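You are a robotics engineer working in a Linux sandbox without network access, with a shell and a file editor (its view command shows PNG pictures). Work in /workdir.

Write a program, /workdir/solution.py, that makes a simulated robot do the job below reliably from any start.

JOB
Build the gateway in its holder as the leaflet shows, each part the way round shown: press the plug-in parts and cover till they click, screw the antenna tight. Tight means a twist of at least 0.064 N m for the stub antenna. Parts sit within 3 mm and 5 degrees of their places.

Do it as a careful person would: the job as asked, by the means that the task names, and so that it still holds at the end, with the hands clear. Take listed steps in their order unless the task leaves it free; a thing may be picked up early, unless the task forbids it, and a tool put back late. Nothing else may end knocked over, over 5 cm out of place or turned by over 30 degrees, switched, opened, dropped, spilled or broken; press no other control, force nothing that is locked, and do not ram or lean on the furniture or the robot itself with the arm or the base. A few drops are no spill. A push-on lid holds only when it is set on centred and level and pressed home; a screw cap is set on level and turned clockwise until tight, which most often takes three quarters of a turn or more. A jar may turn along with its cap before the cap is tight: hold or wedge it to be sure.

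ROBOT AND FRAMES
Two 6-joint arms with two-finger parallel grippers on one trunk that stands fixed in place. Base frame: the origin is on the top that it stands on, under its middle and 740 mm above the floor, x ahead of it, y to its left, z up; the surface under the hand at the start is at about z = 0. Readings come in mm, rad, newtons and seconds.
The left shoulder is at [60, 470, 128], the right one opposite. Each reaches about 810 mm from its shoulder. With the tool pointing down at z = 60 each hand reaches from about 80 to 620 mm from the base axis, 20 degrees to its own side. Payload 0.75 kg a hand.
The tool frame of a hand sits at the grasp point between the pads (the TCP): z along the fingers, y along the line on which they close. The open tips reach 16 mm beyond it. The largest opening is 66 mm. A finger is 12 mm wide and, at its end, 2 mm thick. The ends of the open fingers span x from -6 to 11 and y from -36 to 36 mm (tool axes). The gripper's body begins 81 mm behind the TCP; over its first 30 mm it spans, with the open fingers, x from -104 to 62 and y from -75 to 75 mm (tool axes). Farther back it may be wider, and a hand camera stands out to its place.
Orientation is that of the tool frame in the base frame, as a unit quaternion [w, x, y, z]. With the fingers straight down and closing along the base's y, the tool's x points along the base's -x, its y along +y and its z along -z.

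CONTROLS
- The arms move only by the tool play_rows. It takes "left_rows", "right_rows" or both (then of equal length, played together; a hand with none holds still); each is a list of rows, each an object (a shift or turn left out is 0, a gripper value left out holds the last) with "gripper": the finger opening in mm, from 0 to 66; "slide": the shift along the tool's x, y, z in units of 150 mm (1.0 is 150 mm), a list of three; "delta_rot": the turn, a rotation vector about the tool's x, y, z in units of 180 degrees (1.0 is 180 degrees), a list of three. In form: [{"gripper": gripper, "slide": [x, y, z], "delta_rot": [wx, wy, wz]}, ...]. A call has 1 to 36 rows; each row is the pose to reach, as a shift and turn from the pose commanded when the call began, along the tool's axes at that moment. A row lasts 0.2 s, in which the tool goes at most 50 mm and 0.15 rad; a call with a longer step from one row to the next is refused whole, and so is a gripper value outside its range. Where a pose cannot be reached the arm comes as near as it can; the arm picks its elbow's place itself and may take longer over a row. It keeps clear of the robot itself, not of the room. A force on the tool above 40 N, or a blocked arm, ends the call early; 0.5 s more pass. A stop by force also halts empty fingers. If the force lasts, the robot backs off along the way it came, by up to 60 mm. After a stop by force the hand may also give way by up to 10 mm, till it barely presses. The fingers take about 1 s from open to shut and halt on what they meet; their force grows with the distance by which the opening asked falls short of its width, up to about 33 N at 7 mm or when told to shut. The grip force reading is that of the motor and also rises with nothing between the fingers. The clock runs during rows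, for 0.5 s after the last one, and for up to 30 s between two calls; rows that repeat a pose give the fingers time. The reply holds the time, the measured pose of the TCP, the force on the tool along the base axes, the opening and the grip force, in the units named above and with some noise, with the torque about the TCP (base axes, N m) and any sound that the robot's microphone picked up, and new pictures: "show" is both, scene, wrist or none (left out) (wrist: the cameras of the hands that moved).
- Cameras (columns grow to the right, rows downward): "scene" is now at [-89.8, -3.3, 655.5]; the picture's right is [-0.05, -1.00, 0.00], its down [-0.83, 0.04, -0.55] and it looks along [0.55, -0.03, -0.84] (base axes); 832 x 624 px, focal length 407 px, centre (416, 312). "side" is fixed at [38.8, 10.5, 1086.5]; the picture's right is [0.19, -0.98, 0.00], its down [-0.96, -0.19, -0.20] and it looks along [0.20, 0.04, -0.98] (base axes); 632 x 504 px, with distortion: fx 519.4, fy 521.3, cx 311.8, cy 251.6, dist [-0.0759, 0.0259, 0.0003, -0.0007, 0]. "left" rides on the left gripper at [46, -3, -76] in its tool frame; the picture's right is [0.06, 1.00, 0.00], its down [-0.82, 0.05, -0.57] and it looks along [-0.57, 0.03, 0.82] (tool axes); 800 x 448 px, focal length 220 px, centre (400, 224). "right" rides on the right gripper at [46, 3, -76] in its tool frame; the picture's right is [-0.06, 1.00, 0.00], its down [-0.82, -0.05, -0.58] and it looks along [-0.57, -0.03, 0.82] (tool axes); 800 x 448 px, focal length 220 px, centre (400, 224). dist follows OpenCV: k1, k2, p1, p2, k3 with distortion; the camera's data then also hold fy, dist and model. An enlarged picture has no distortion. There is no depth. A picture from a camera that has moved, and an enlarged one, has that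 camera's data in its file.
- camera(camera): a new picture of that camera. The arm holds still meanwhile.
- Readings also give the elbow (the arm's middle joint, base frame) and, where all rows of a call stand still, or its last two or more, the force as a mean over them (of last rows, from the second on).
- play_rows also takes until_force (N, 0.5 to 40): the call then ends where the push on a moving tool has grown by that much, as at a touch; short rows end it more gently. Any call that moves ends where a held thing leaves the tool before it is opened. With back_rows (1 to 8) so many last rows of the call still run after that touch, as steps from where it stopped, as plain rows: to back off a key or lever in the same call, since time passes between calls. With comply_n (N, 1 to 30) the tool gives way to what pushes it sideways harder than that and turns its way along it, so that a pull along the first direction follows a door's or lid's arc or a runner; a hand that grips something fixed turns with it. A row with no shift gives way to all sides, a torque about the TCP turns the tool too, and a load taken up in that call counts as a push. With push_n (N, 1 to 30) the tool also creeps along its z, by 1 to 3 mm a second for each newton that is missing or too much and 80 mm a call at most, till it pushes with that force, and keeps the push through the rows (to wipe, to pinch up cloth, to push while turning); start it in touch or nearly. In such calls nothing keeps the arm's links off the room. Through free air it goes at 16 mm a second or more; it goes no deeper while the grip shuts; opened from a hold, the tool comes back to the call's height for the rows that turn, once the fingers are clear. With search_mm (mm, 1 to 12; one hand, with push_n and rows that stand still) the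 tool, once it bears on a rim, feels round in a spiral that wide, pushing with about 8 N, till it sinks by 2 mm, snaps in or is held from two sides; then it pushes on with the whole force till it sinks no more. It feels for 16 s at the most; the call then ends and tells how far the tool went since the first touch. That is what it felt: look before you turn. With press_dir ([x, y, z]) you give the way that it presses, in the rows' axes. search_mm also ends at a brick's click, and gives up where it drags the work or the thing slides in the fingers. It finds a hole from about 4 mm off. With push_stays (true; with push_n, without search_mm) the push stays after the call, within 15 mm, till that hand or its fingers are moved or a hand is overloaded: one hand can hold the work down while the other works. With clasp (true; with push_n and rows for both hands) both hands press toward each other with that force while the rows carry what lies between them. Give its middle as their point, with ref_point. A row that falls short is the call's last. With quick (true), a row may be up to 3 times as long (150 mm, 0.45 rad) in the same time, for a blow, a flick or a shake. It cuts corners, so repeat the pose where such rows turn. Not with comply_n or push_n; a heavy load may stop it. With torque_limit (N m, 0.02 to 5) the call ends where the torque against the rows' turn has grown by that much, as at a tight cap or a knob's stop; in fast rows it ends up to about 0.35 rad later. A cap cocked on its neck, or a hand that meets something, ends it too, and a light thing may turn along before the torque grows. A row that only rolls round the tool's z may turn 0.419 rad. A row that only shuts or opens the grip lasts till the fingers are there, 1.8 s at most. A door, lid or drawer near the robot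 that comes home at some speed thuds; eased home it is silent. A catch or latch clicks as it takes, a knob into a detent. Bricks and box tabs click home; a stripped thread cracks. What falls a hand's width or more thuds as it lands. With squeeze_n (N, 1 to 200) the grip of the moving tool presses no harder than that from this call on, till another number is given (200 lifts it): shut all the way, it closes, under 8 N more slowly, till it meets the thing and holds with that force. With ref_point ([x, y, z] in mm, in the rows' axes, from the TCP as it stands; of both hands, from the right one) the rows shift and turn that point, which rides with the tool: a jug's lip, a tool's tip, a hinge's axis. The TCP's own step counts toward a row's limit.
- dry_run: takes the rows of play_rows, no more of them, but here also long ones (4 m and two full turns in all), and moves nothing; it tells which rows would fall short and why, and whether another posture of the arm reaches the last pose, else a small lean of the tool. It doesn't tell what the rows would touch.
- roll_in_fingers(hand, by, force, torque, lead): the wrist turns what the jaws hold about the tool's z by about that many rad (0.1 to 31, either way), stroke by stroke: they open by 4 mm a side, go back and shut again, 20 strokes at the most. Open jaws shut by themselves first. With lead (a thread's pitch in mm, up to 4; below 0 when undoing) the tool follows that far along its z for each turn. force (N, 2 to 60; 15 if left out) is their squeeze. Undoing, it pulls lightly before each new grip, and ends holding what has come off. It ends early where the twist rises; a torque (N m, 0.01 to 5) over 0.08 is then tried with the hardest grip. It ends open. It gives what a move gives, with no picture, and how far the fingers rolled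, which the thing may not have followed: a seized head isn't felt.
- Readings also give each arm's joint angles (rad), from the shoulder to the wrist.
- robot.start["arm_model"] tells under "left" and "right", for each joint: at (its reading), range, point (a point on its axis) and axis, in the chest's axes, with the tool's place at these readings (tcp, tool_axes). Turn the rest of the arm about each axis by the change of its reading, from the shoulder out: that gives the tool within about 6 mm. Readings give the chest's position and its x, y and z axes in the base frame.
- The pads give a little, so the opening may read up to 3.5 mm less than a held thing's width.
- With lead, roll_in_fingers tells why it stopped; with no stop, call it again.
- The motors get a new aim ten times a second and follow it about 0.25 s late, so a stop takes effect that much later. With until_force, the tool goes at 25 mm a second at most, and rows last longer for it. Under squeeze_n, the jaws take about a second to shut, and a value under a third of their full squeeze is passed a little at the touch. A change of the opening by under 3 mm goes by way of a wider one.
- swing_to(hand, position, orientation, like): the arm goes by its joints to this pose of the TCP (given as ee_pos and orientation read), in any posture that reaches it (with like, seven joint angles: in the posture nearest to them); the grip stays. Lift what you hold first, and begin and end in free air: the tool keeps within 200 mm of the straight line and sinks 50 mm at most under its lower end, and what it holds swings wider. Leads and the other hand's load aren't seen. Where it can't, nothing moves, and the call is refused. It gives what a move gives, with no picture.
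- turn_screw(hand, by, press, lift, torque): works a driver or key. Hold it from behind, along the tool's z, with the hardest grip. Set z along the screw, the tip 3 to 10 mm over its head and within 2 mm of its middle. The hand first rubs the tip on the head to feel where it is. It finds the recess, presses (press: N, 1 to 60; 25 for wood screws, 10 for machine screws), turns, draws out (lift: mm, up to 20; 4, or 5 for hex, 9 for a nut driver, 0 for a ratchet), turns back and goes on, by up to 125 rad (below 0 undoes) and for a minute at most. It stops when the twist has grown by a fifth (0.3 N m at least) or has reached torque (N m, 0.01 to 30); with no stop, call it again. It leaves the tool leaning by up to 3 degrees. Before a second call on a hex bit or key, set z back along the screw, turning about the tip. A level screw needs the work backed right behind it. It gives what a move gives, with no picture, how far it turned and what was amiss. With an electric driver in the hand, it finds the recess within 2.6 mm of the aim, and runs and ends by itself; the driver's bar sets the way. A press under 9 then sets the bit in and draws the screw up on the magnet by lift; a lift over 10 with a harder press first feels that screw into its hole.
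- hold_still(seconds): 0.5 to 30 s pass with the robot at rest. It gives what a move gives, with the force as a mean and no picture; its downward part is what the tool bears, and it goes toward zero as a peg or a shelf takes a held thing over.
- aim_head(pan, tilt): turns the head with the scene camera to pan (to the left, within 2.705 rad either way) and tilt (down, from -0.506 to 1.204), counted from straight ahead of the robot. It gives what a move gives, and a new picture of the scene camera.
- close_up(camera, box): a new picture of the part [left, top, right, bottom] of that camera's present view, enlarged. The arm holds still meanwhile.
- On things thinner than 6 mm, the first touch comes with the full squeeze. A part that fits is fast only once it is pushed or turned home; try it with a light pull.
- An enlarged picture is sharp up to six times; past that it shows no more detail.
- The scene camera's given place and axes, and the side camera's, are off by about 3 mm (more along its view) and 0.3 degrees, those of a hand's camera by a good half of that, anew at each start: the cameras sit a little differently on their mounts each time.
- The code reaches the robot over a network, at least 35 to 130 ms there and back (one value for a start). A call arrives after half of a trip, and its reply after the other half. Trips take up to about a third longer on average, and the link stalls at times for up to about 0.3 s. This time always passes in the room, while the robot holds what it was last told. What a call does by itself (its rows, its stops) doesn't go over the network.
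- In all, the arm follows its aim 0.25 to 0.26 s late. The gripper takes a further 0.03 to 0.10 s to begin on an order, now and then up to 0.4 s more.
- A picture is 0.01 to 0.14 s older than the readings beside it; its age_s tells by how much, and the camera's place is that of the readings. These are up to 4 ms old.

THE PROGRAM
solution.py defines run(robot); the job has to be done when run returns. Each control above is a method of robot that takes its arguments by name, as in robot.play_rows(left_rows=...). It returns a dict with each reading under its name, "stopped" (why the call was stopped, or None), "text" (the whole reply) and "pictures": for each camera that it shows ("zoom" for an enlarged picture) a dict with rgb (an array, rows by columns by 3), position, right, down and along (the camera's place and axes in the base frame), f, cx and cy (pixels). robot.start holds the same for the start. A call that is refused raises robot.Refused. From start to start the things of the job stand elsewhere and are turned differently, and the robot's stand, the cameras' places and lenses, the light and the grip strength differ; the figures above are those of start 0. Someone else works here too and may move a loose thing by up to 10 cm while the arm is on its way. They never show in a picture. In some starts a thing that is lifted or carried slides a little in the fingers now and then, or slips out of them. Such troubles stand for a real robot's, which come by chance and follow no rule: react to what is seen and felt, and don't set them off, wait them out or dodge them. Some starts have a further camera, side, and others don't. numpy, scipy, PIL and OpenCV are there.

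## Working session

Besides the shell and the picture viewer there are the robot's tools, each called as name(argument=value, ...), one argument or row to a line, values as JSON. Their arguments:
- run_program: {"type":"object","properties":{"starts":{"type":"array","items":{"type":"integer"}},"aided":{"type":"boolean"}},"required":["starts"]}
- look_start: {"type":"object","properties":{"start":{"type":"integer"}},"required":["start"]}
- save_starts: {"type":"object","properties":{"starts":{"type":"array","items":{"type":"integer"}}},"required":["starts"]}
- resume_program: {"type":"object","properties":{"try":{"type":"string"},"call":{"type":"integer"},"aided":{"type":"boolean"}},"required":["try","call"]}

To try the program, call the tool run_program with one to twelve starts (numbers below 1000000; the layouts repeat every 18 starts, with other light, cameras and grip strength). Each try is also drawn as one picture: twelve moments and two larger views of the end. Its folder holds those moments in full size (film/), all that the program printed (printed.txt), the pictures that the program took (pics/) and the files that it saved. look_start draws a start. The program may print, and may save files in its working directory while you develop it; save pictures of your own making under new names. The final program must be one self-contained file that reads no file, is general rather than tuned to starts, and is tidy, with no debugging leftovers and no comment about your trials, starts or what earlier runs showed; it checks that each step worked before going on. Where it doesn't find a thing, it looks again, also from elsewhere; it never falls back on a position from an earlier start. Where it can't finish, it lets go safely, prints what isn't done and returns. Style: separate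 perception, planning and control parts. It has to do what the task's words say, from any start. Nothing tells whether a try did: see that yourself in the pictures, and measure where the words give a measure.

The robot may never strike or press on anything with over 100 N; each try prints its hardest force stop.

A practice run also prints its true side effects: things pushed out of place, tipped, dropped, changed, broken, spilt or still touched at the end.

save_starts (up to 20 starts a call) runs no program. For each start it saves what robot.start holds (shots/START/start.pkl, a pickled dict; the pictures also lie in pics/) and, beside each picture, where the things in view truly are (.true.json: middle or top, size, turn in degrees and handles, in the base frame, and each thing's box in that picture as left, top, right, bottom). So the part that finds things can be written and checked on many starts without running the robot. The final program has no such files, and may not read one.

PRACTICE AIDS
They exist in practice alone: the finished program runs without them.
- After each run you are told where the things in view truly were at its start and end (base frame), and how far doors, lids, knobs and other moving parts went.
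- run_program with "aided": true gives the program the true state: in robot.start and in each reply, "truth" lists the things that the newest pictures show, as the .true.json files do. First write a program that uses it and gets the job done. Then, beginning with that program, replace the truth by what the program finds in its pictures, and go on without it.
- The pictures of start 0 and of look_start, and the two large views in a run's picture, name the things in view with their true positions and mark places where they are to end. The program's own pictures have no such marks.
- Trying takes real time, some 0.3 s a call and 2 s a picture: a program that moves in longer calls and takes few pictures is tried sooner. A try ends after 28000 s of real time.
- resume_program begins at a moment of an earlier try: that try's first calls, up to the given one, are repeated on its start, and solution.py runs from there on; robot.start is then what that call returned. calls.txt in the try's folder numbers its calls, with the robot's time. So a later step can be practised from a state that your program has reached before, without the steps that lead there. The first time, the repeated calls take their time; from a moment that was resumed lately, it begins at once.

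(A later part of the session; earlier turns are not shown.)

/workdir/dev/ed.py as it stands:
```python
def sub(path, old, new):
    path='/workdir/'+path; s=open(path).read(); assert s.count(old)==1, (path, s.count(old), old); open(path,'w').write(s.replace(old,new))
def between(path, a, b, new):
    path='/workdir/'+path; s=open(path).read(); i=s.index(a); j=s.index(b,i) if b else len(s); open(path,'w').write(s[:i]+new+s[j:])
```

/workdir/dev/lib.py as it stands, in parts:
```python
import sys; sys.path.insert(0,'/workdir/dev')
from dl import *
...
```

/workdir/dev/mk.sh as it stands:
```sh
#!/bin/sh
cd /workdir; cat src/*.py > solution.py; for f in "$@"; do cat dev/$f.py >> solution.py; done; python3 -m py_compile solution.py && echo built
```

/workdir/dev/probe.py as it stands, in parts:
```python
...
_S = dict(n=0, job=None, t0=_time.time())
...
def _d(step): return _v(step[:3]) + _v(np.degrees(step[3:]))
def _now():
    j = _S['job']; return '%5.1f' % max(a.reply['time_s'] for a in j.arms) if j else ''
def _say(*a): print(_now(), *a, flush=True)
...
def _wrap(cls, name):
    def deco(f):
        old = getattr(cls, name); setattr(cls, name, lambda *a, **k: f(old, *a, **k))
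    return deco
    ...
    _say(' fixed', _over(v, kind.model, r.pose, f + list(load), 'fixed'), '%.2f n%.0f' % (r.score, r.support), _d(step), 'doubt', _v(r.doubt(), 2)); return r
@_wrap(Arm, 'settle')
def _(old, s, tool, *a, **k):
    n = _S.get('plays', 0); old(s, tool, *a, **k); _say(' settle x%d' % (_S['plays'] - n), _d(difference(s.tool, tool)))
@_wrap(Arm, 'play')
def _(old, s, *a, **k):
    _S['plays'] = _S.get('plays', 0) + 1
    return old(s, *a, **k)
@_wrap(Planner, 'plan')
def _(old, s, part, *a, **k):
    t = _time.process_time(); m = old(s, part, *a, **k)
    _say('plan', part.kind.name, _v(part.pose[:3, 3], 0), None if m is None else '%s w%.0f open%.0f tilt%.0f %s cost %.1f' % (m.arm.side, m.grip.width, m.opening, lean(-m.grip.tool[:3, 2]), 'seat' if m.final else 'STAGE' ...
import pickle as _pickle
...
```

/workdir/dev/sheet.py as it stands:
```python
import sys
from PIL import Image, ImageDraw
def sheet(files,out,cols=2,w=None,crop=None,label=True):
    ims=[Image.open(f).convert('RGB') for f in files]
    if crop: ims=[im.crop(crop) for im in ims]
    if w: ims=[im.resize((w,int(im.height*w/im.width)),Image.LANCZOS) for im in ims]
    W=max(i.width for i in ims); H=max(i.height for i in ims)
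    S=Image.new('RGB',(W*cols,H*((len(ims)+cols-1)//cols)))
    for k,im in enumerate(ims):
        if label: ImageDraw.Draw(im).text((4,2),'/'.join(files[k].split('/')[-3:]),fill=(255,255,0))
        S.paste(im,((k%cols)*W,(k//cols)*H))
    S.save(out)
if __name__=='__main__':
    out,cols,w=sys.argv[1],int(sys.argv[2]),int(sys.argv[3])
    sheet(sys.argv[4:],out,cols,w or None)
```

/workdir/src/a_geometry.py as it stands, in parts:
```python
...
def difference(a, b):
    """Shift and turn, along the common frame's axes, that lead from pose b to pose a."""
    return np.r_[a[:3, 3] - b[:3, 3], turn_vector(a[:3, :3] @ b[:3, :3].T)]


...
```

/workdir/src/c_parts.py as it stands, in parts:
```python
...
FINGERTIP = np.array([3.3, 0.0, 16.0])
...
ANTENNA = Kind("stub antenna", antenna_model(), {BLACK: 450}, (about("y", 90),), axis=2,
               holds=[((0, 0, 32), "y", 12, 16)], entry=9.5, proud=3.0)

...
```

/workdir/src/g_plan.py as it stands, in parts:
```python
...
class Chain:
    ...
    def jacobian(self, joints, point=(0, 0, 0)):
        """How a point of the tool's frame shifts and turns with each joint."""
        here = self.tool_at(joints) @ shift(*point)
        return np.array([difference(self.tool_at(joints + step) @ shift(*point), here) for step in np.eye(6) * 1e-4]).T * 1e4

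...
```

run_program(
  starts=[3],
  aided=true,
)

```text
start 3: the program ran to its end; ended at 703 s after 444 calls; force stops 0; side effects: none; picture: runs/033_start3/film.png
truly, at the start (base frame, mm): main board middle [168.0, 165.0, 16.0], turned 122.0 degrees; radio module middle [453.0, -238.0, 11.0], turned -73.0 degrees; input module middle [186.0, -44.0, 7.0], turned -178.0 degrees; relay middle [237.0, -19.0, 8.0], turned -68.0 degrees; relay middle [188.0, -356.0, 8.0], turned -131.0 degrees; backup cell middle [500.0, -172.0, 7.0], turned -113.0 degrees; gateway cover middle [319.0, 321.0, 19.0], turned -2.0 degrees; signal terminal middle [533.0, -65.0, 13.0], turned -64.0 degrees; power terminal middle [298.0, -114.0, 19.0], turned 151.0 degrees; stub antenna middle [415.0, -295.0, 35.0], turned -90.0 degrees; gateway housing middle [329.0, 50.0, 16.0], turned -90.0 degrees; kitting mat middle [340.0, -220.0, 8.0], turned -90.0 degrees; gateway leaflet middle [665.0, 38.0, 133.0], turned -89.0 degrees
truly, at the end (base frame, mm): main board middle [330.0, 50.0, 33.0], turned -90.0 degrees; radio module middle [327.0, 97.0, 27.0], turned -90.0 degrees; input module middle [326.0, 3.0, 27.0], turned -91.0 degrees; relay middle [359.0, 22.0, 28.0], turned 89.0 degrees; relay middle [359.0, 58.0, 28.0], turned 90.0 degrees; backup cell middle [360.0, 95.0, 28.0], turned -90.0 degrees; gateway cover middle [330.0, 50.0, 35.0], turned -90.0 degrees; signal terminal middle [300.0, 91.0, 33.0], turned -91.0 degrees; power terminal middle [299.0, 21.0, 33.0], turned -91.0 degrees; stub antenna middle [362.0, -11.0, 70.0], turned -6.0 degrees; kitting mat middle [340.0, -220.0, 8.0], turned -90.0 degrees
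0.1 0.4 -0.4]
508.1  held o071 0.60 [-0.6 -0.1 0.5][0.1 -0.8 -0.1] gap 14.2 TRUE-est [0.1 -0.0 -0.5] yaw -90.0 tilt 1 foot 29.0
508.1  fixed o072 0.86 n229 [-0.0 -0.6 1.0][0.1 0.2 -0.0] doubt [0.21 0.27]
513.3  settle x3 [0.3 -0.4 -0.2][-0.1 -0.1 0.1]
517.7   text: heard: snap
519.1  descend [0.4 -0.0 -0.8][0.0 -0.3 -0.4] aim -1.2 F [1.2 0.4 4.6] click
523.4  fixed o073 0.76 n227 [-0.2 0.8 -0.6][-0.3 -0.3 -0.0] doubt [0.24 0.29]
523.4  again o074 0.92 [0.8 -0.6 1.6][0.4 -0.2 -0.3] TRUE-est [-0.8 0.6 -1.0] yaw -90.0 tilt 0 foot 20.0
523.4 CHECK power terminal True TRUE-est [0.0 0.0 0.5] yaw -90.0 tilt 0 foot 20.0
523.4 STATE 335
523.4 plan stub antenna [423 -301 2] right w12 open28 tilt0 seat cost 0.9 1.3s
530.8  lying o075 [-8.9 0.4 2.2] turn 176 lean 1.1 low 4.5
530.8 plan stub antenna [415 -300 5] right w12 open28 tilt0 seat cost 1.3 1.3s
535.2  settle x1 [1.3 -0.9 1.0][-0.0 -0.4 -0.0]
535.2  again o076 0.94 [0.6 0.3 2.1][-0.5 0.1 0.4] 
541.8  settle x4 [-0.1 0.5 0.9][-0.3 -0.0 -0.3]
546.0  gripped off by [-0.0 0.0 0.5] gap 11.0
554.2  held o077 0.86 [-0.8 0.2 0.9][-0.4 0.8 -0.3] gap 11.0 TRUE-est [-0.4 2.2 0.7] yaw 176.0 tilt 2 foot 74.0
554.2  fixed o078 0.56 n51 [1.1 -1.2 0.5][-0.1 0.4 0.1] doubt [0.90 0.60]
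558.8  settle x1 [-1.1 -0.0 -2.2][-0.3 0.2 0.3]
558.8  held o079 0.82 [-0.1 -0.1 0.5][0.0 0.3 -0.2] gap 11.0 TRUE-est [0.4 1.0 1.7] yaw 176.0 tilt 1 foot 53.0
558.8  fixed o080 0.69 n74 [-0.1 -0.5 0.1][0.1 0.1 0.0] doubt [0.52 0.40]
570.0  settle x7 [-0.8 -0.7 -0.2][-0.1 0.1 -0.1]
577.0  descend [-0.2 -0.0 0.7][0.3 -0.2 -0.2] aim -2.0 F [1.8 1.8 4.1] -
578.0  bear 4 r0.0 [-0.6 -0.3 0.7][0.1 -0.1 -0.2] F [1.6 3.7 4.2] -
590.6  settle x1 [-0.3 1.5 1.0][0.1 -0.1 -0.1]
590.6  fixed o081 0.63 n226 [-0.7 0.4 -0.5][0.0 -0.3 -0.1] doubt [0.36 0.38]
590.6  again o082 0.84 [1.3 0.3 2.0][-1.4 -0.5 1.7] TRUE-est [-0.4 -0.2 -0.8] yaw -68.0 tilt 0 foot 42.0
602.1  settle x7 [-0.4 0.3 -4.6][-0.4 0.5 0.0]
614.0  twist 0.096 F [4.3 6.5 0.8] squeeze 0.0 gap 24.1
628.5  twist 0.102 F [-2.8 -4.8 -1.9] squeeze 33.1 gap 11.0
649.0  twist 0.099 F [6.6 8.4 4.5] squeeze 32.7 gap 11.0
669.6  twist 0.102 F [3.8 4.0 1.9] squeeze 33.4 gap 11.0
689.9  twist 0.232 F [4.6 5.7 2.5] squeeze 32.7 gap 10.9
694.9  fixed o083 0.63 n208 [0.7 1.0 -0.1][-0.2 0.1 -0.1] doubt [0.45 0.49]
694.9  again o084 0.82 [0.0 -0.5 0.1][0.7 -0.2 -1.3] TRUE-est [0.1 0.8 0.4] yaw -6.0 tilt 0 foot 41.0
694.9 CHECK stub antenna True TRUE-est [-0.0 -0.0 0.5] yaw -6.0 tilt 0 foot 41.0
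The gateway is built.
```

```bash
cd /workdir; cat > dev/s.sh <<'E'
#!/bin/sh
# short log
for d in "$@"; do echo "== $d"; grep -aE "Setback|CHECK|REJECT|NOT ALLOWED|LOST|twist|Traceback|Error|gateway is|Not fitted|STAGE|MISSING| bear " /workdir/runs/$d/printed.txt | cut -c1-${W:-150}; done
E
chmod +x dev/s.sh; dev/s.sh 033_start3; grep -E "descend|settle x[5-7]" runs/033_start3/printed.txt; ls runs/033_start3/film; tail -3 runs/033_start3/calls.txt
```

```text
== 033_start3
 69.0  bear 4 r1.5 [0.0 1.1 -0.1][0.2 0.3 0.2] F [-0.5 1.0 1.9] -
 75.5 CHECK main board True TRUE-est [-1.0 1.1 0.0] yaw -90.0 tilt 0 foot 17.0
119.2 CHECK input module True TRUE-est [-0.5 1.0 -0.1] yaw -90.0 tilt 0 foot 20.0
174.3 CHECK radio module True TRUE-est [-0.5 0.0 -0.1] yaw -90.0 tilt 0 foot 20.0
225.7 CHECK relay True TRUE-est [-1.0 0.0 -0.0] yaw 90.0 tilt 0 foot 20.0
276.8 CHECK relay True TRUE-est [-1.0 0.0 -0.0] yaw 90.0 tilt 0 foot 20.0
334.7  bear 4 r1.5 [-0.3 -0.4 3.2][-0.3 0.2 0.4] F [-4.9 -11.1 6.9] -
341.8  bear 4 r2.5 [-0.4 -0.8 2.6][-0.2 0.3 0.3] F [2.2 1.7 9.0] -
345.6  bear 6 r0.0 [-0.0 1.1 2.7][0.3 0.4 0.2] F [-2.7 -4.9 7.8] -
346.6  bear 10 r0.0 [-0.4 0.3 -0.7][-0.2 0.6 0.4] F [-0.1 -0.3 9.8] click
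350.9 CHECK backup cell True TRUE-est [-1.0 -1.2 0.8] yaw -90.0 tilt 7 foot 19.0
400.8 CHECK cover True TRUE-est [0.0 0.0 0.1] yaw -90.0 tilt 0 foot 16.0
469.8  bear 4 r1.5 [-1.1 -1.9 0.1][-0.7 0.3 0.1] F [1.6 11.6 6.7] click
474.0 CHECK signal terminal True TRUE-est [0.0 0.0 0.5] yaw -90.0 tilt 0 foot 20.0
523.4 CHECK power terminal True TRUE-est [0.0 0.0 0.5] yaw -90.0 tilt 0 foot 20.0
578.0  bear 4 r0.0 [-0.6 -0.3 0.7][0.1 -0.1 -0.2] F [1.6 3.7 4.2] -
614.0  twist 0.096 F [4.3 6.5 0.8] squeeze 0.0 gap 24.1
628.5  twist 0.102 F [-2.8 -4.8 -1.9] squeeze 33.1 gap 11.0
649.0  twist 0.099 F [6.6 8.4 4.5] squeeze 32.7 gap 11.0
669.6  twist 0.102 F [3.8 4.0 1.9] squeeze 33.4 gap 11.0
689.9  twist 0.232 F [4.6 5.7 2.5] squeeze 32.7 gap 10.9
694.9 CHECK stub antenna True TRUE-est [-0.0 -0.0 0.5] yaw -6.0 tilt 0 foot 41.0
The gateway is built.
 60.3  settle x7 [-1.0 -0.3 -1.3][-0.3 -0.1 -0.1]
 64.6  descend [-0.0 -0.3 5.4][-0.4 0.0 0.0] aim -0.3 F [-0.1 0.5 9.3] -
 70.7  descend [0.5 0.8 -0.5][0.1 0.2 0.2] aim -2.0 F [0.0 -0.4 8.4] -
113.5  settle x7 [0.9 1.0 -2.5][0.5 0.3 -0.0]
114.9  descend [1.0 0.2 -1.3][0.1 0.0 -0.0] aim -0.1 F [3.4 -6.5 6.8] click
148.7  settle x7 [1.9 -1.0 -1.1][0.4 -0.1 0.0]
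170.2  descend [-0.4 -0.5 -1.2][-0.0 0.0 0.3] aim -2.0 F [1.7 4.7 4.8] click
218.4  settle x7 [-0.9 1.6 -1.1][-0.1 0.0 0.3]
221.3  descend [-0.2 0.6 -0.7][-0.2 0.0 0.2] aim -1.7 F [-0.6 -0.8 7.0] click
268.8  settle x7 [0.4 -0.9 0.8][0.1 0.0 0.0]
272.7  descend [-0.6 0.7 -2.5][0.2 0.0 -0.0] aim -2.0 F [3.4 -4.3 4.9] click
297.3  settle x5 [-0.3 -0.3 -0.2][-0.2 -0.2 -0.1]
323.2  settle x7 [0.0 -0.6 0.5][-0.1 -0.1 -0.2]
330.2  descend [0.9 0.8 3.4][0.4 0.1 0.1] aim -2.0 F [0.6 -0.9 8.4] -
337.4  descend [0.3 1.0 3.2][-0.0 0.3 0.2] aim -2.0 F [-3.9 -8.0 6.2] -
344.5  descend [0.2 0.9 2.9][0.2 0.2 0.2] aim -2.0 F [0.8 0.4 5.4] -
396.1  descend [1.4 0.1 -0.7][0.1 -0.3 0.1] aim -2.0 F [3.5 -4.0 8.1] click
429.2  settle x7 [-0.3 -0.5 -1.8][-0.0 0.4 0.0]
462.4  settle x7 [0.2 -0.3 -1.5][-0.2 -0.1 -0.2]
465.3  descend [0.8 0.1 8.6][-0.1 -0.1 -0.2] aim 3.5 F [-1.5 -4.7 4.4] -
469.8  descend [-1.0 -1.5 0.2][-0.7 0.3 0.1] aim 8.6 F [1.6 11.6 6.7] click
519.1  descend [0.4 -0.0 -0.8][0.0 -0.3 -0.4] aim -1.2 F [1.2 0.4 4.6] click
570.0  settle x7 [-0.8 -0.7 -0.2][-0.1 0.1 -0.1]
577.0  descend [-0.2 -0.0 0.7][0.3 -0.2 -0.2] aim -2.0 F [1.8 1.8 4.1] -
602.1  settle x7 [-0.4 0.3 -4.6][-0.4 0.5 0.0]
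00_0s.png
01_25s.png
02_65s.png
03_90s.png
04_130s.png
05_162s.png
06_226s.png
07_283s.png
08_397s.png
09_495s.png
10_649s.png
11_703s.png
442 695.9 s close_up
443 697.3 s play_rows
444 702.5 s play_rows
```

View /workdir/runs/033_start3/film.png

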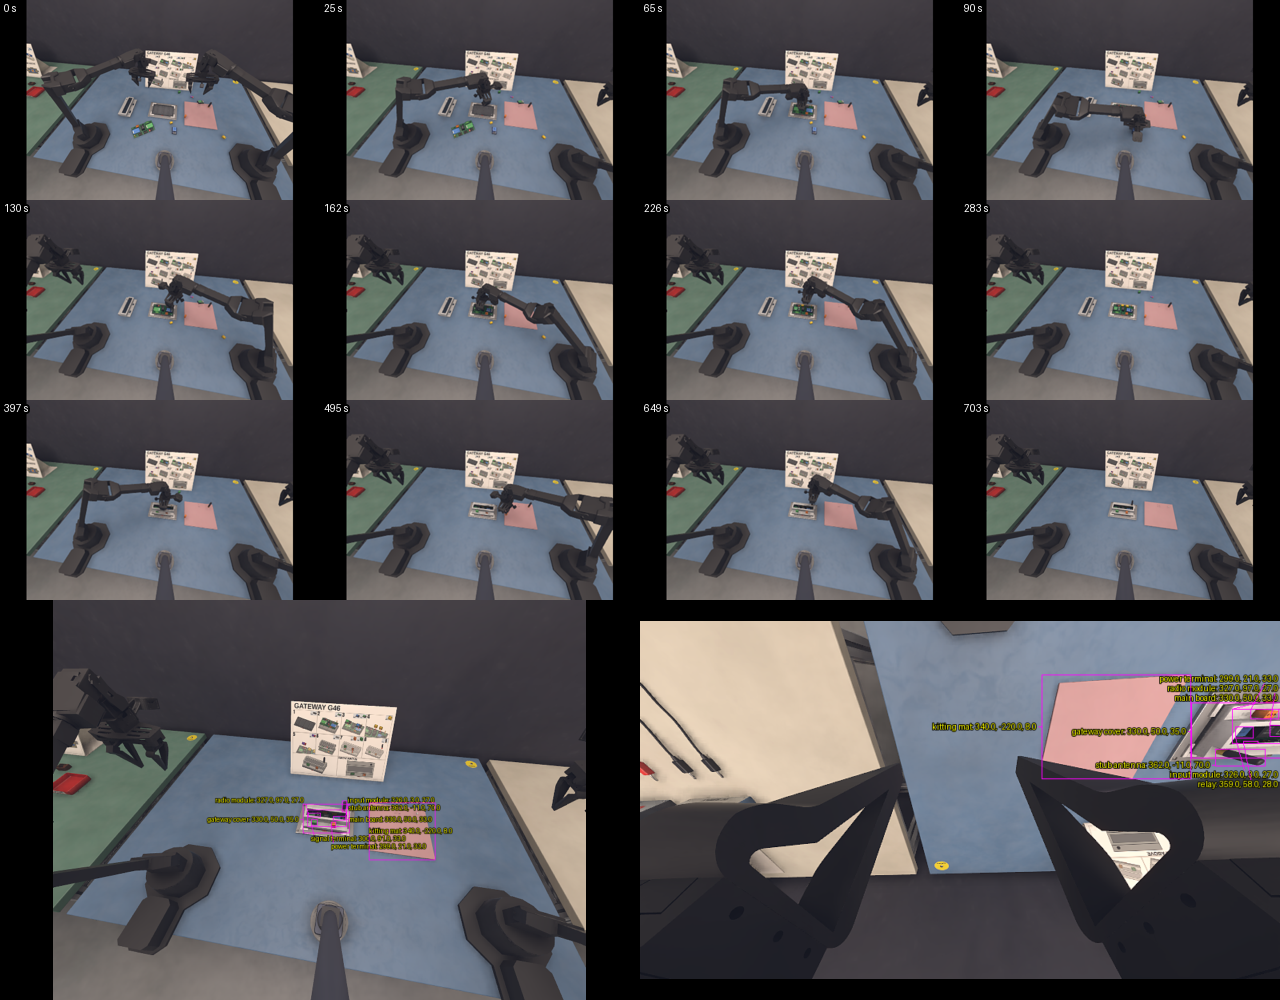

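```bash
cd /workdir; python3 - <<'E'
import sys; sys.path.insert(0,'/workdir/dev')
from ed import *
sub('src/c_parts.py','entry=9.5, proud=3.0)','entry=9.5, proud=2.0)')
p='dev/probe.py'
between(p,"@_wrap(Arm, 'settle')","@_wrap(Planner, 'plan')",'''@_wrap(Arm, 'settle')
def _(old, s, tool, *a, **k):
    n = _S.get('plays', 0); _S['it'] = it = []; q0, c0 = s.joints, s.command; old(s, tool, *a, **k); _S['it'] = None; _say(' settle x%d' % (_S['plays'] - n), _d(difference(s.tool, tool)))
    _S.setdefault('settles', []).append(dict(t=_now(), side=s.side, goal=s.goal, q0=q0, c0=c0, it=it, tol=a[1], J=s.chain.jacobian(s.goal, FINGERTIP), hold=_S['job'].hold is not None)); _pickle.dump(_S['settles'], open('settles.pkl', 'wb'))
@_wrap(Arm, 'play')
def _(old, s, commands, *a, **k):
    _S['plays'] = _S.get('plays', 0) + 1
    r = old(s, commands, *a, **k)
    if _S.get('it') is not None: _S['it'].append((np.array(commands), s.joints))
    return r
''')
E
dev/mk.sh probe
```

```text
built
```

run_program(
  starts=[1,2],
  aided=true,
)

```text
start 1: the program ran to its end; ended at 708 s after 464 calls; force stops 0; side effects: none; picture: runs/034_start1/film.png
truly, at the start (base frame, mm): main board middle [253.0, 252.0, 16.0], turned -46.0 degrees; radio module middle [488.0, -164.0, 7.0], turned -19.0 degrees; input module middle [238.0, -202.0, 13.0], turned -117.0 degrees; relay middle [162.0, 34.0, 8.0], turned 155.0 degrees; relay middle [244.0, -317.0, 14.0], turned 58.0 degrees; backup cell middle [502.0, -55.0, 7.0], turned -173.0 degrees; gateway cover middle [486.0, 351.0, 19.0], turned -8.0 degrees; signal terminal middle [464.0, -54.0, 13.0], turned 103.0 degrees; power terminal middle [80.0, -210.0, 13.0], turned 112.0 degrees; stub antenna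 middle [410.0, -299.0, 35.0], turned -91.0 degrees; gateway housing middle [329.0, 50.0, 16.0], turned -90.0 degrees; kitting mat middle [337.0, -223.0, 8.0], turned -91.0 degrees; gateway leaflet middle [659.0, 42.0, 133.0], turned -98.0 degrees
truly, at the end (base frame, mm): main board middle [323.0, 61.0, 39.0], turned -87.0 degrees; radio module middle [317.0, 107.0, 32.0], turned -87.0 degrees; input module middle [323.0, 14.0, 36.0], turned -87.0 degrees; relay middle [354.0, 34.0, 36.0], turned -87.0 degrees; relay middle [352.0, 70.0, 34.0], turned 93.0 degrees; backup cell middle [113.0, 31.0, 7.0], turned -30.0 degrees; gateway cover middle [486.0, 351.0, 19.0], turned -8.0 degrees; signal terminal middle [464.0, -54.0, 13.0], turned 103.0 degrees; power terminal middle [80.0, -210.0, 13.0], turned 112.0 degrees; stub antenna middle [410.0, -299.0, 35.0], turned -91.0 degrees; kitting mat middle [337.0, -223.0, 8.0], turned -91.0 degrees
6 1] left w14 open30 tilt0 seat cost 1.7 0.2s
617.6  fixed o068 0.38 n272 [-17.5 19.7 -7.5][-7.8 -8.5 2.4] doubt [0.35 0.36]
Setback with the backup cell: the hand's camera does not make out the holder
623.6 SURVEY backup  [110 36 8] | cover [482 358 19] | signal  [462 -48 13] | power t [78 -206 14] | stub an [413 -295 31]
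623.6 STATE 410
623.6 plan backup cell [110 36 1] left w14 open30 tilt0 seat cost 1.7 0.2s
631.7  fixed o069 0.27 n196 [-7.9 20.7 -2.8][-7.4 -4.2 -3.6] doubt [0.45 0.42]
Setback with the backup cell: the hand's camera does not make out the holder
637.7 SURVEY backup  [110 36 9] | cover [482 358 19] | signal  [462 -48 13] | power t [78 -206 14] | stub an [412 -295 31]
637.7 STATE 420
637.7 plan backup cell [110 36 2] left w14 open30 tilt0 seat cost 1.7 0.2s
645.7  fixed o070 0.39 n276 [-17.5 20.2 -7.7][-7.9 -8.4 2.4] doubt [0.35 0.36]
Setback with the backup cell: the hand's camera does not make out the holder
651.8 SURVEY backup  [110 36 9] | cover [482 358 19] | signal  [462 -47 14] | power t [78 -206 14] | stub an [413 -295 31]
651.8 STATE 430
651.8 plan backup cell [110 36 2] left w14 open30 tilt0 seat cost 1.7 0.2s
660.3  fixed o071 0.38 n266 [-16.9 20.3 -8.5][-7.8 -8.3 2.3] doubt [0.35 0.35]
Setback with the backup cell: the hand's camera does not make out the holder
666.3 SURVEY backup  [110 36 9] | cover [482 358 19] | signal  [462 -48 13] | power t [78 -206 14] | stub an [413 -295 31]
666.3 STATE 440
666.3 plan backup cell [110 36 2] left w14 open30 tilt0 seat cost 1.7 0.2s
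674.6  fixed o072 0.38 n271 [-17.5 20.0 -7.7][-7.8 -8.5 2.5] doubt [0.34 0.36]
Setback with the backup cell: the hand's camera does not make out the holder
680.6 SURVEY backup  [110 36 9] | cover [482 358 19] | signal  [462 -47 14] | power t [78 -206 14] | stub an [413 -295 31]
680.6 STATE 450
680.6 plan backup cell [110 36 2] left w14 open30 tilt0 seat cost 1.7 0.2s
688.5  fixed o073 0.39 n272 [-17.4 20.3 -8.1][-7.8 -8.2 2.3] doubt [0.34 0.35]
Setback with the backup cell: the hand's camera does not make out the holder
694.5 SURVEY backup  [110 36 9] | cover [482 358 19] | signal  [462 -47 14] | power t [78 -206 14] | stub an [413 -295 31]
694.5 STATE 460
694.5 plan backup cell [110 36 2] left w14 open30 tilt0 seat cost 1.7 0.2s
702.4  fixed o074 0.38 n269 [-17.5 20.1 -8.3][-7.9 -8.4 2.3] doubt [0.34 0.35]
Setback with the backup cell: the hand's camera does not make out the holder
Not fitted: backup cell, cover, signal terminal, power terminal, stub antenna

start 2: the program ran to its end; ended at 659 s after 425 calls; force stops 0; side effects: none; picture: runs/034_start2/film.png
truly, at the start (base frame, mm): main board middle [230.0, 179.0, 16.0], turned -73.0 degrees; radio module middle [423.0, -220.0, 13.0], turned -112.0 degrees; input module middle [267.0, -354.0, 13.0], turned -44.0 degrees; relay middle [338.0, -528.0, 8.0], turned -120.0 degrees; relay middle [125.0, -217.0, 8.0], turned 97.0 degrees; backup cell middle [250.0, -223.0, 13.0], turned -21.0 degrees; gateway cover middle [431.0, 197.0, 19.0], turned -95.0 degrees; signal terminal middle [410.0, -57.0, 13.0], turned -22.0 degrees; power terminal middle [330.0, -474.0, 13.0], turned -93.0 degrees; stub antenna middle [428.0, -370.0, 35.0], turned -79.0 degrees; gateway housing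 middle [279.0, -50.0, 16.0], turned -90.0 degrees; kitting mat middle [341.0, -310.0, 8.0], turned -79.0 degrees; gateway leaflet middle [625.0, -46.0, 133.0], turned -87.0 degrees
truly, at the end (base frame, mm): main board middle [280.0, -50.0, 33.0], turned -91.0 degrees; radio module middle [277.0, -3.0, 27.0], turned -91.0 degrees; input module middle [276.0, -97.0, 27.0], turned -90.0 degrees; relay middle [309.0, -42.0, 28.0], turned 89.0 degrees; relay middle [309.0, -78.0, 28.0], turned -91.0 degrees; backup cell middle [309.0, -6.0, 27.0], turned -91.0 degrees; gateway cover middle [280.0, -50.0, 35.0], turned -90.0 degrees; signal terminal middle [249.0, -10.0, 33.0], turned -91.0 degrees; power terminal middle [249.0, -80.0, 33.0], turned 89.0 degrees; stub antenna middle [311.0, -111.0, 70.0], turned 14.0 degrees; kitting mat middle [341.0, -310.0, 8.0], turned -79.0 degrees
 it
482.2 SURVEY stub an [766 226 11] lean87
482.2 STATE 316
482.2 plan stub antenna [768 197 9] None 1.0s
Setback with the stub antenna: there is no way to grip it
482.2 SURVEY stub an [766 226 11] lean87
482.2 STATE 319
482.2 plan stub antenna [768 197 9] None 1.1s
Setback with the stub antenna: there is no way to grip it
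482.2 SURVEY stub an [766 226 11] lean88
482.2 STATE 322
482.2 plan stub antenna [768 197 9] None 1.0s
Setback with the stub antenna: there is no way to grip it
482.2 SURVEY stub an [435 -372 32]
482.2 STATE 326
482.2 plan stub antenna [435 -372 3] right w12 open28 tilt0 seat cost 0.0 1.1s
502.6  fixed o077 0.76 n315 [0.4 0.2 0.2][-0.3 0.2 -0.1] doubt [0.22 0.15]
507.1  lying o078 [-2.6 -0.6 0.9] turn 177 lean 0.8 low 3.5
507.1 plan stub antenna [432 -372 4] right w12 open28 tilt0 seat cost 0.3 1.1s
510.9  settle x1 [1.6 0.5 0.3][-0.1 0.0 0.0]
510.9  again o079 0.92 [0.1 0.3 1.8][-0.3 0.2 1.2] 
513.0  settle x1 [0.3 -0.5 0.6][-0.1 0.1 0.3]
517.2  gripped off by [0.6 0.0 -0.1] gap 11.2
525.0  held o080 0.86 [-0.1 -0.4 0.6][0.5 0.7 -0.4] gap 11.2 TRUE-est [0.3 1.0 0.6] yaw -165.0 tilt 1 foot 79.0
525.0  fixed o081 0.52 n49 [0.5 -0.6 0.9][-0.3 -0.1 0.3] doubt [1.08 0.61]
525.0  BEARING REJECTED
529.6  settle x1 [-0.5 -0.7 -1.8][-0.5 0.1 -0.2]
529.6  held o082 0.70 [-0.1 0.0 0.7][-0.1 0.4 -0.2] gap 11.2 TRUE-est [-0.1 1.7 1.5] yaw -166.0 tilt 1 foot 53.0
529.6  fixed o083 0.65 n70 [0.7 -1.4 0.1][-0.2 0.1 0.2] doubt [0.51 0.39]
532.2  settle x1 [-0.3 -0.3 -0.1][0.2 -0.2 0.2]
538.9  descend [0.4 0.9 0.7][-0.1 0.2 0.2] aim -2.0 F [-0.8 -0.2 8.7] -
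539.9  bear 4 r0.0 [0.4 1.1 0.6][0.1 0.1 0.2] F [1.2 2.7 11.3] -
552.7  settle x1 [0.8 0.7 0.5][0.1 0.1 -0.2]
552.7  fixed o084 0.61 n225 [-0.4 1.1 -0.6][0.2 -0.0 0.1] doubt [0.37 0.39]
552.7  again o085 0.86 [1.5 -0.9 1.7][-0.3 -2.0 1.8] TRUE-est [0.2 0.9 -0.1] yaw -52.0 tilt 0 foot 42.0
559.9  settle x4 [-0.4 -0.3 -0.5][-0.2 0.1 -0.2]
571.1  twist 0.100 F [2.1 2.5 -0.1] squeeze 0.1 gap 24.1
585.3  twist 0.090 F [2.0 3.0 -0.2] squeeze 33.2 gap 11.2
606.2  twist 0.082 F [0.8 1.0 -0.2] squeeze 33.2 gap 11.2
626.4  twist 0.093 F [1.9 0.9 -0.1] squeeze 33.2 gap 11.2
647.1  twist 0.232 F [-1.4 -2.6 -0.5] squeeze 33.3 gap 11.0
652.2  fixed o086 0.62 n222 [-1.2 0.3 -0.5][-0.4 -0.0 0.1] doubt [0.40 0.44]
652.2  again o087 0.85 [-0.2 -0.9 -0.5][0.8 0.1 -1.6] TRUE-est [-0.8 1.3 1.1] yaw 14.0 tilt 0 foot 41.0
652.2 CHECK stub antenna True TRUE-est [-1.0 0.0 0.5] yaw 14.0 tilt 0 foot 41.0
The gateway is built.
```

```bash
cd /workdir; dev/s.sh 034_start1 | head -40; dev/s.sh 034_start2; grep -an "STATE" runs/034_start1/printed.txt | head -12
```

```text
== 034_start1
 60.9 CHECK main board True TRUE-est [-1.0 0.1 0.0] yaw -90.0 tilt 0 foot 17.0
 99.1  bear 6 r0.0 [-0.4 0.6 -2.4][0.1 -0.0 -0.0] F [3.0 4.9 11.6] click
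103.2 CHECK input module True TRUE-est [-0.5 -1.0 -0.1] yaw -90.0 tilt 0 foot 20.0
108.3 plan radio module [485 -157 -1] right w22 open28 tilt0 STAGE[105 -35 0] cost 7.9 1.2s
113.2 plan radio module [487 -157 -1] right w22 open28 tilt0 STAGE[105 -35 0] cost 6.2 1.2s
181.5  bear 4 r1.5 [-0.1 1.7 -1.2][0.4 0.3 0.0] F [-0.6 2.7 6.2] click
185.6 CHECK radio module True TRUE-est [-0.5 -1.0 -0.1] yaw -90.0 tilt 0 foot 20.0
231.1 CHECK relay True TRUE-est [0.0 0.0 -0.0] yaw 90.0 tilt 0 foot 20.0
274.3  bear 6 r0.0 [0.5 0.2 -1.1][-0.0 -0.0 -0.0] F [-3.5 3.6 8.2] click
278.4 CHECK relay True TRUE-est [0.0 0.0 -0.0] yaw -90.0 tilt 0 foot 20.0
290.1 plan backup cell [502 -48 -4] right w14 open30 tilt20 STAGE[105 35 -0] cost 11.4 1.1s
366.7  bear 4 r1.5 [-0.7 -1.0 4.3][0.0 0.1 -0.0] F [-0.9 1.7 7.9] -
373.8  bear 4 r2.5 [0.0 -1.8 3.0][-0.1 0.1 0.1] F [2.5 -2.3 9.8] -
377.3  bear 6 r0.0 [0.3 -2.2 2.8][-0.5 -0.2 0.2] F [0.3 0.4 8.8] -
378.3  bear 10 r0.0 [0.1 -2.1 2.8][-0.3 -0.1 0.2] F [1.8 -1.3 13.7] -
379.2  bear 14 r0.0 [0.2 -1.2 0.3][-0.1 0.1 0.3] F [1.4 -2.6 15.2] -
380.2  bear 18 r0.0 [0.2 -1.1 -0.1][-0.1 0.1 0.3] F [2.6 -3.9 21.5] -
381.2  bear 22 r0.0 [-0.0 -1.0 -0.9][-0.1 0.1 0.3] F [2.6 -1.6 25.9] -
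385.6  bear 10 r1.2 [-0.4 -0.4 -0.8][-0.0 0.2 0.2] F [2.4 -2.1 14.9] -
386.5  bear 6 r0.0 [-0.4 -0.5 -0.8][-0.0 0.2 0.2] F [-0.6 2.0 10.5] -
387.5  bear 10 r0.0 [-0.3 -0.5 -0.9][-0.0 0.2 0.2] F [1.0 -1.8 15.8] -
388.5  bear 14 r0.0 [-0.3 -0.5 -0.9][-0.0 0.2 0.2] F [1.4 -0.8 19.5] -
389.5  bear 18 r0.0 [-0.2 -0.5 -0.9][-0.0 -0.0 0.2] F [0.7 -0.1 23.7] -
390.5  bear 22 r0.0 [-0.3 -0.4 -1.7][-0.0 0.2 0.2] F [2.5 -2.4 25.2] -
401.4  BEARING REJECTED
416.4  bear 4 r1.5 [0.5 0.0 3.8][0.2 0.1 -0.1] F [-0.7 -0.1 9.6] -
423.3  bear 4 r2.5 [0.5 0.1 1.6][0.0 0.1 0.1] F [0.1 -0.6 7.0] -
426.9  bear 6 r0.0 [0.5 -0.0 1.6][-0.0 0.0 0.2] F [-1.1 0.7 9.8] -
427.8  bear 10 r0.0 [0.5 -0.0 1.5][-0.0 -0.0 0.3] F [-1.7 1.5 15.2] -
428.8  bear 14 r0.0 [0.5 -0.0 1.4][-0.0 -0.0 0.3] F [-1.3 3.2 18.9] -
429.8  bear 18 r0.0 [0.5 -0.0 1.3][-0.0 -0.0 0.3] F [-3.2 3.7 21.8] -
430.7  bear 22 r0.0 [0.5 -0.0 1.2][-0.0 -0.0 0.3] F [-2.9 4.4 27.7] -
435.1  bear 10 r1.2 [0.4 -0.1 1.3][-0.0 0.2 -0.0] F [0.2 -0.6 16.5] -
436.1  bear 6 r0.0 [0.4 -0.1 1.4][-0.0 0.2 -0.0] F [-2.1 2.3 10.7] -
437.0  bear 10 r0.0 [0.4 -0.1 1.3][-0.0 0.2 -0.0] F [-2.1 1.3 15.5] -
438.0  bear 14 r0.0 [0.5 -0.1 1.3][-0.0 0.0 -0.1] F [-0.9 0.7 19.8] -
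439.0  bear 18 r0.0 [0.5 -0.2 1.2][-0.2 0.0 -0.0] F [-1.9 1.6 24.5] -
439.9  bear 22 r0.0 [0.5 -0.2 1.2][-0.2 0.0 -0.0] F [-0.7 0.0 28.9] -
444.0  BEARING REJECTED
== 034_start2
 63.3 CHECK main board True TRUE-est [0.1 -0.9 0.0] yaw -90.0 tilt 0 foot 17.0
112.3 CHECK input module True TRUE-est [-0.5 -1.0 -0.1] yaw -90.0 tilt 0 foot 20.0
148.1 CHECK radio module True TRUE-est [-0.5 -1.0 -0.1] yaw -90.0 tilt 0 foot 20.0
154.8  lying o027 LOST
Setback with the relay: it is not where it was
214.1  bear 6 r0.0 [-0.8 0.6 -1.9][-0.0 -0.1 0.1] F [2.0 6.6 12.6] click
218.3 CHECK relay True TRUE-est [0.0 -0.0 -0.0] yaw 90.0 tilt 0 foot 20.0
256.6 CHECK relay True TRUE-est [0.0 -0.0 -0.0] yaw -90.0 tilt 0 foot 20.0
294.0  bear 4 r1.5 [-0.2 -0.1 4.3][-0.1 0.2 -0.0] F [-0.6 -0.9 7.8] -
301.4  bear 4 r2.5 [-0.3 -0.0 3.3][-0.1 0.1 0.2] F [-1.4 -1.8 9.8] -
305.1  bear 6 r0.0 [0.0 0.8 2.3][0.2 -0.1 0.2] F [1.6 3.0 9.9] -
306.1  bear 10 r0.0 [-0.1 -0.4 -0.7][-0.2 0.1 0.2] F [-1.6 -1.5 12.3] click
310.4 CHECK backup cell True TRUE-est [0.0 -1.2 -0.2] yaw -90.0 tilt 6 foot 19.0
353.8  bear 4 r1.5 [-2.4 1.9 2.5][0.4 0.4 0.1] F [2.1 -6.0 8.8] -
361.0  bear 4 r2.5 [-2.0 0.9 2.1][-0.1 0.4 0.1] F [2.1 -4.2 14.1] -
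364.7  bear 6 r0.0 [-1.8 0.9 2.1][-0.1 0.4 0.3] F [2.2 -4.0 14.4] -
365.7  bear 10 r0.0 [-1.4 0.6 1.2][-0.1 0.4 0.3] F [1.5 -1.7 15.1] -
366.8  bear 14 r0.0 [-0.8 0.9 -0.3][0.0 0.3 0.3] F [1.3 -1.0 18.6] click
371.5 CHECK cover True TRUE-est [0.0 0.0 0.1] yaw -90.0 tilt 0 foot 16.0
415.8  bear 4 r1.5 [0.4 -0.1 9.8][-0.3 -0.1 -0.1] F [-0.9 -1.2 7.4] -
422.9  bear 4 r2.5 [-2.1 -1.0 4.1][-0.5 0.2 0.3] F [-0.4 -1.3 2.3] -
431.1 CHECK signal terminal True TRUE-est [0.0 -0.0 0.5] yaw -90.0 tilt 0 foot 20.0
474.1 CHECK power terminal True TRUE-est [0.0 0.0 0.5] yaw 90.0 tilt 0 foot 20.0
Setback with the stub antenna: there is no way to grip it
Setback with the stub antenna: there is no way to grip it
Setback with the stub antenna: there is no way to grip it
Setback with the stub antenna: there is no way to grip it
Setback with the stub antenna: there is no way to grip it
525.0  BEARING REJECTED
539.9  bear 4 r0.0 [0.4 1.1 0.6][0.1 0.1 0.2] F [1.2 2.7 11.3] -
571.1  twist 0.100 F [2.1 2.5 -0.1] squeeze 0.1 gap 24.1
585.3  twist 0.090 F [2.0 3.0 -0.2] squeeze 33.2 gap 11.2
606.2  twist 0.082 F [0.8 1.0 -0.2] squeeze 33.2 gap 11.2
626.4  twist 0.093 F [1.9 0.9 -0.1] squeeze 33.2 gap 11.2
647.1  twist 0.232 F [-1.4 -2.6 -0.5] squeeze 33.3 gap 11.0
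652.2 CHECK stub antenna True TRUE-est [-1.0 0.0 0.5] yaw 14.0 tilt 0 foot 41.0
The gateway is built.
2:  9.5 STATE 18
21: 60.9 STATE 49
41:103.2 STATE 77
52:144.5 STATE 99
72:185.6 STATE 124
91:231.1 STATE 153
111:278.4 STATE 183
121:323.4 STATE 205
195:509.5 STATE 329
200:523.0 STATE 339
205:537.2 STATE 349
210:551.4 STATE 359
```

```bash
cd /workdir; sed -n 111,196p runs/034_start1/printed.txt | grep -av " bear " | cut -c1-170; python3 dev/sheet.py view/a.png 3 620 $(ls runs/034_start1/o05[0-8]*)
```

```text
278.4 STATE 183
278.4 plan backup cell [501 -48 -0] right w14 open30 tilt30 seat cost 10.5 1.1s
290.1  lying o047 [1.0 0.3 -3.5] turn 5 lean 3.7 low -4.3
290.1 plan backup cell [502 -48 -4] right w14 open30 tilt20 STAGE[105 35 -0] cost 11.4 1.1s
293.7  settle x1 [1.0 -1.4 -0.1][-0.0 -0.0 -0.0]
293.7  again o048 0.87 [-1.5 -1.8 3.6][-4.2 2.8 0.1] 
295.6  settle x1 [-0.1 -0.1 -0.3][0.3 0.0 -0.1]
299.4  gripped off by [0.4 0.0 1.2] gap 12.9
309.3  held o049 0.86 [0.0 -0.2 0.2][2.4 -1.4 1.6] gap 13.1 TRUE-est [1.1 0.4 1.4] yaw -31.0 tilt 2 foot 30.0
319.4  descend [-1.0 1.1 -1.4][0.1 0.3 0.4] aim -5.1 F [-0.7 -0.8 6.8] -
323.4 STATE 205
323.4 plan backup cell [104 36 -1] left w14 open30 tilt0 seat cost 1.7 0.2s
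333.4  lying o050 [1.2 2.1 -0.4] turn 0 lean 0.4 low -1.8
333.4 plan backup cell [106 38 -2] left w14 open30 tilt0 seat cost 1.7 0.2s
336.8  settle x1 [-1.0 -1.9 1.2][-0.1 -0.1 -0.1]
336.8  again o051 0.86 [0.2 -0.5 0.1][0.1 -0.6 0.2] 
338.9  settle x1 [-0.6 0.1 0.9][-0.1 0.1 0.1]
342.6  gripped off by [-0.2 0.0 0.8] gap 13.3
350.9  held o052 0.87 [0.6 -0.0 -0.6][-0.4 0.1 -0.6] gap 13.3 TRUE-est [-0.4 -0.5 1.3] yaw -90.0 tilt 1 foot 59.0
350.9  fixed o053 0.59 n197 [0.2 0.0 -0.8][0.5 1.1 0.3] doubt [0.39 0.42]
355.0  settle x2 [-0.5 0.4 -0.7][0.1 -0.0 0.1]
355.0  held o054 0.72 [-0.0 0.0 -0.3][-0.6 -0.6 0.3] gap 13.3 TRUE-est [-0.5 -0.6 -0.3] yaw -90.0 tilt 2 foot 33.0
355.0  fixed o055 0.63 n192 [0.3 -0.0 -0.0][-0.2 0.0 -0.3] doubt [0.31 0.33]
357.1  settle x1 [-0.2 -0.1 0.2][0.0 -0.2 -0.4]
362.3  descend [-0.2 -1.4 4.9][-0.3 -0.1 -0.2] aim 0.7 F [0.3 0.1 8.2] -
369.4  descend [-0.0 -1.7 3.0][-0.3 -0.1 -0.1] aim -1.7 F [0.4 -0.2 9.8] -
376.4  descend [0.2 -2.1 2.8][-0.3 -0.2 0.2] aim -2.0 F [-2.2 2.0 9.7] -
401.4  settle x6 [-0.9 -1.0 -0.3][-0.1 -0.1 -0.1]
401.4  held o056 0.82 [1.1 0.1 -2.7][-0.2 9.1 0.2] gap 13.3 TRUE-est [-0.0 -0.2 0.1] yaw -90.0 tilt 8 foot 34.0
401.4  fixed o057 0.44 n141 [-0.8 -0.3 8.3][1.5 0.1 0.3] doubt [0.34 0.49]
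401.4  BEARING REJECTED
406.5  settle x3 [-0.2 0.0 -0.3][0.0 0.1 -0.1]
412.0  descend [0.6 -0.2 4.1][-0.0 -0.1 -0.2] aim 0.2 F [1.3 -1.8 9.5] -
418.9  descend [0.6 -0.2 2.2][-0.0 0.0 -0.1] aim -2.0 F [0.6 -2.5 7.7] -
425.9  descend [0.6 -0.0 1.6][0.0 0.1 0.3] aim -2.0 F [2.0 -4.7 7.2] -
444.0  settle x1 [0.1 -0.5 -0.9][-0.1 0.1 -0.0]
444.0  held o058 0.75 [-0.2 -0.0 0.3][0.8 -0.0 -0.2] gap 13.3 TRUE-est [0.0 -0.9 0.4] yaw -90.0 tilt 1 foot 33.0
444.0  fixed o059 0.55 n193 [0.3 -0.8 9.3][1.7 -2.2 0.1] doubt [0.25 0.38]
444.0  BEARING REJECTED
447.5  settle x2 [-0.1 0.0 -1.5][-0.1 -0.1 -0.1]
454.1  descend [0.3 0.3 1.3][0.3 0.0 0.3] aim -2.0 F [-0.4 -0.6 8.3] -
461.0  descend [0.4 0.6 1.0][0.1 -0.1 -0.1] aim -2.0 F [2.1 -4.5 5.5] -
Setback with the backup cell: it does not go into its seat
487.7  held o060 0.85 [-0.1 -0.1 0.1][0.5 -0.0 -0.2] gap 13.3 TRUE-est [0.8 -1.8 1.6] yaw -30.0 tilt 1 foot 28.0
497.8  descend [4.0 -0.6 0.7][-0.0 -0.1 0.5] aim -4.8 F [0.3 -2.2 14.0] -
509.5 SURVEY backup  [110 36 8] | cover [482 358 19] | signal  [462 -47 14] | power t [78 -206 14] | stub an [412 -295 31]
509.5 STATE 329
509.5 plan backup cell [110 36 1] left w14 open30 tilt0 seat cost 1.7 0.2s
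```

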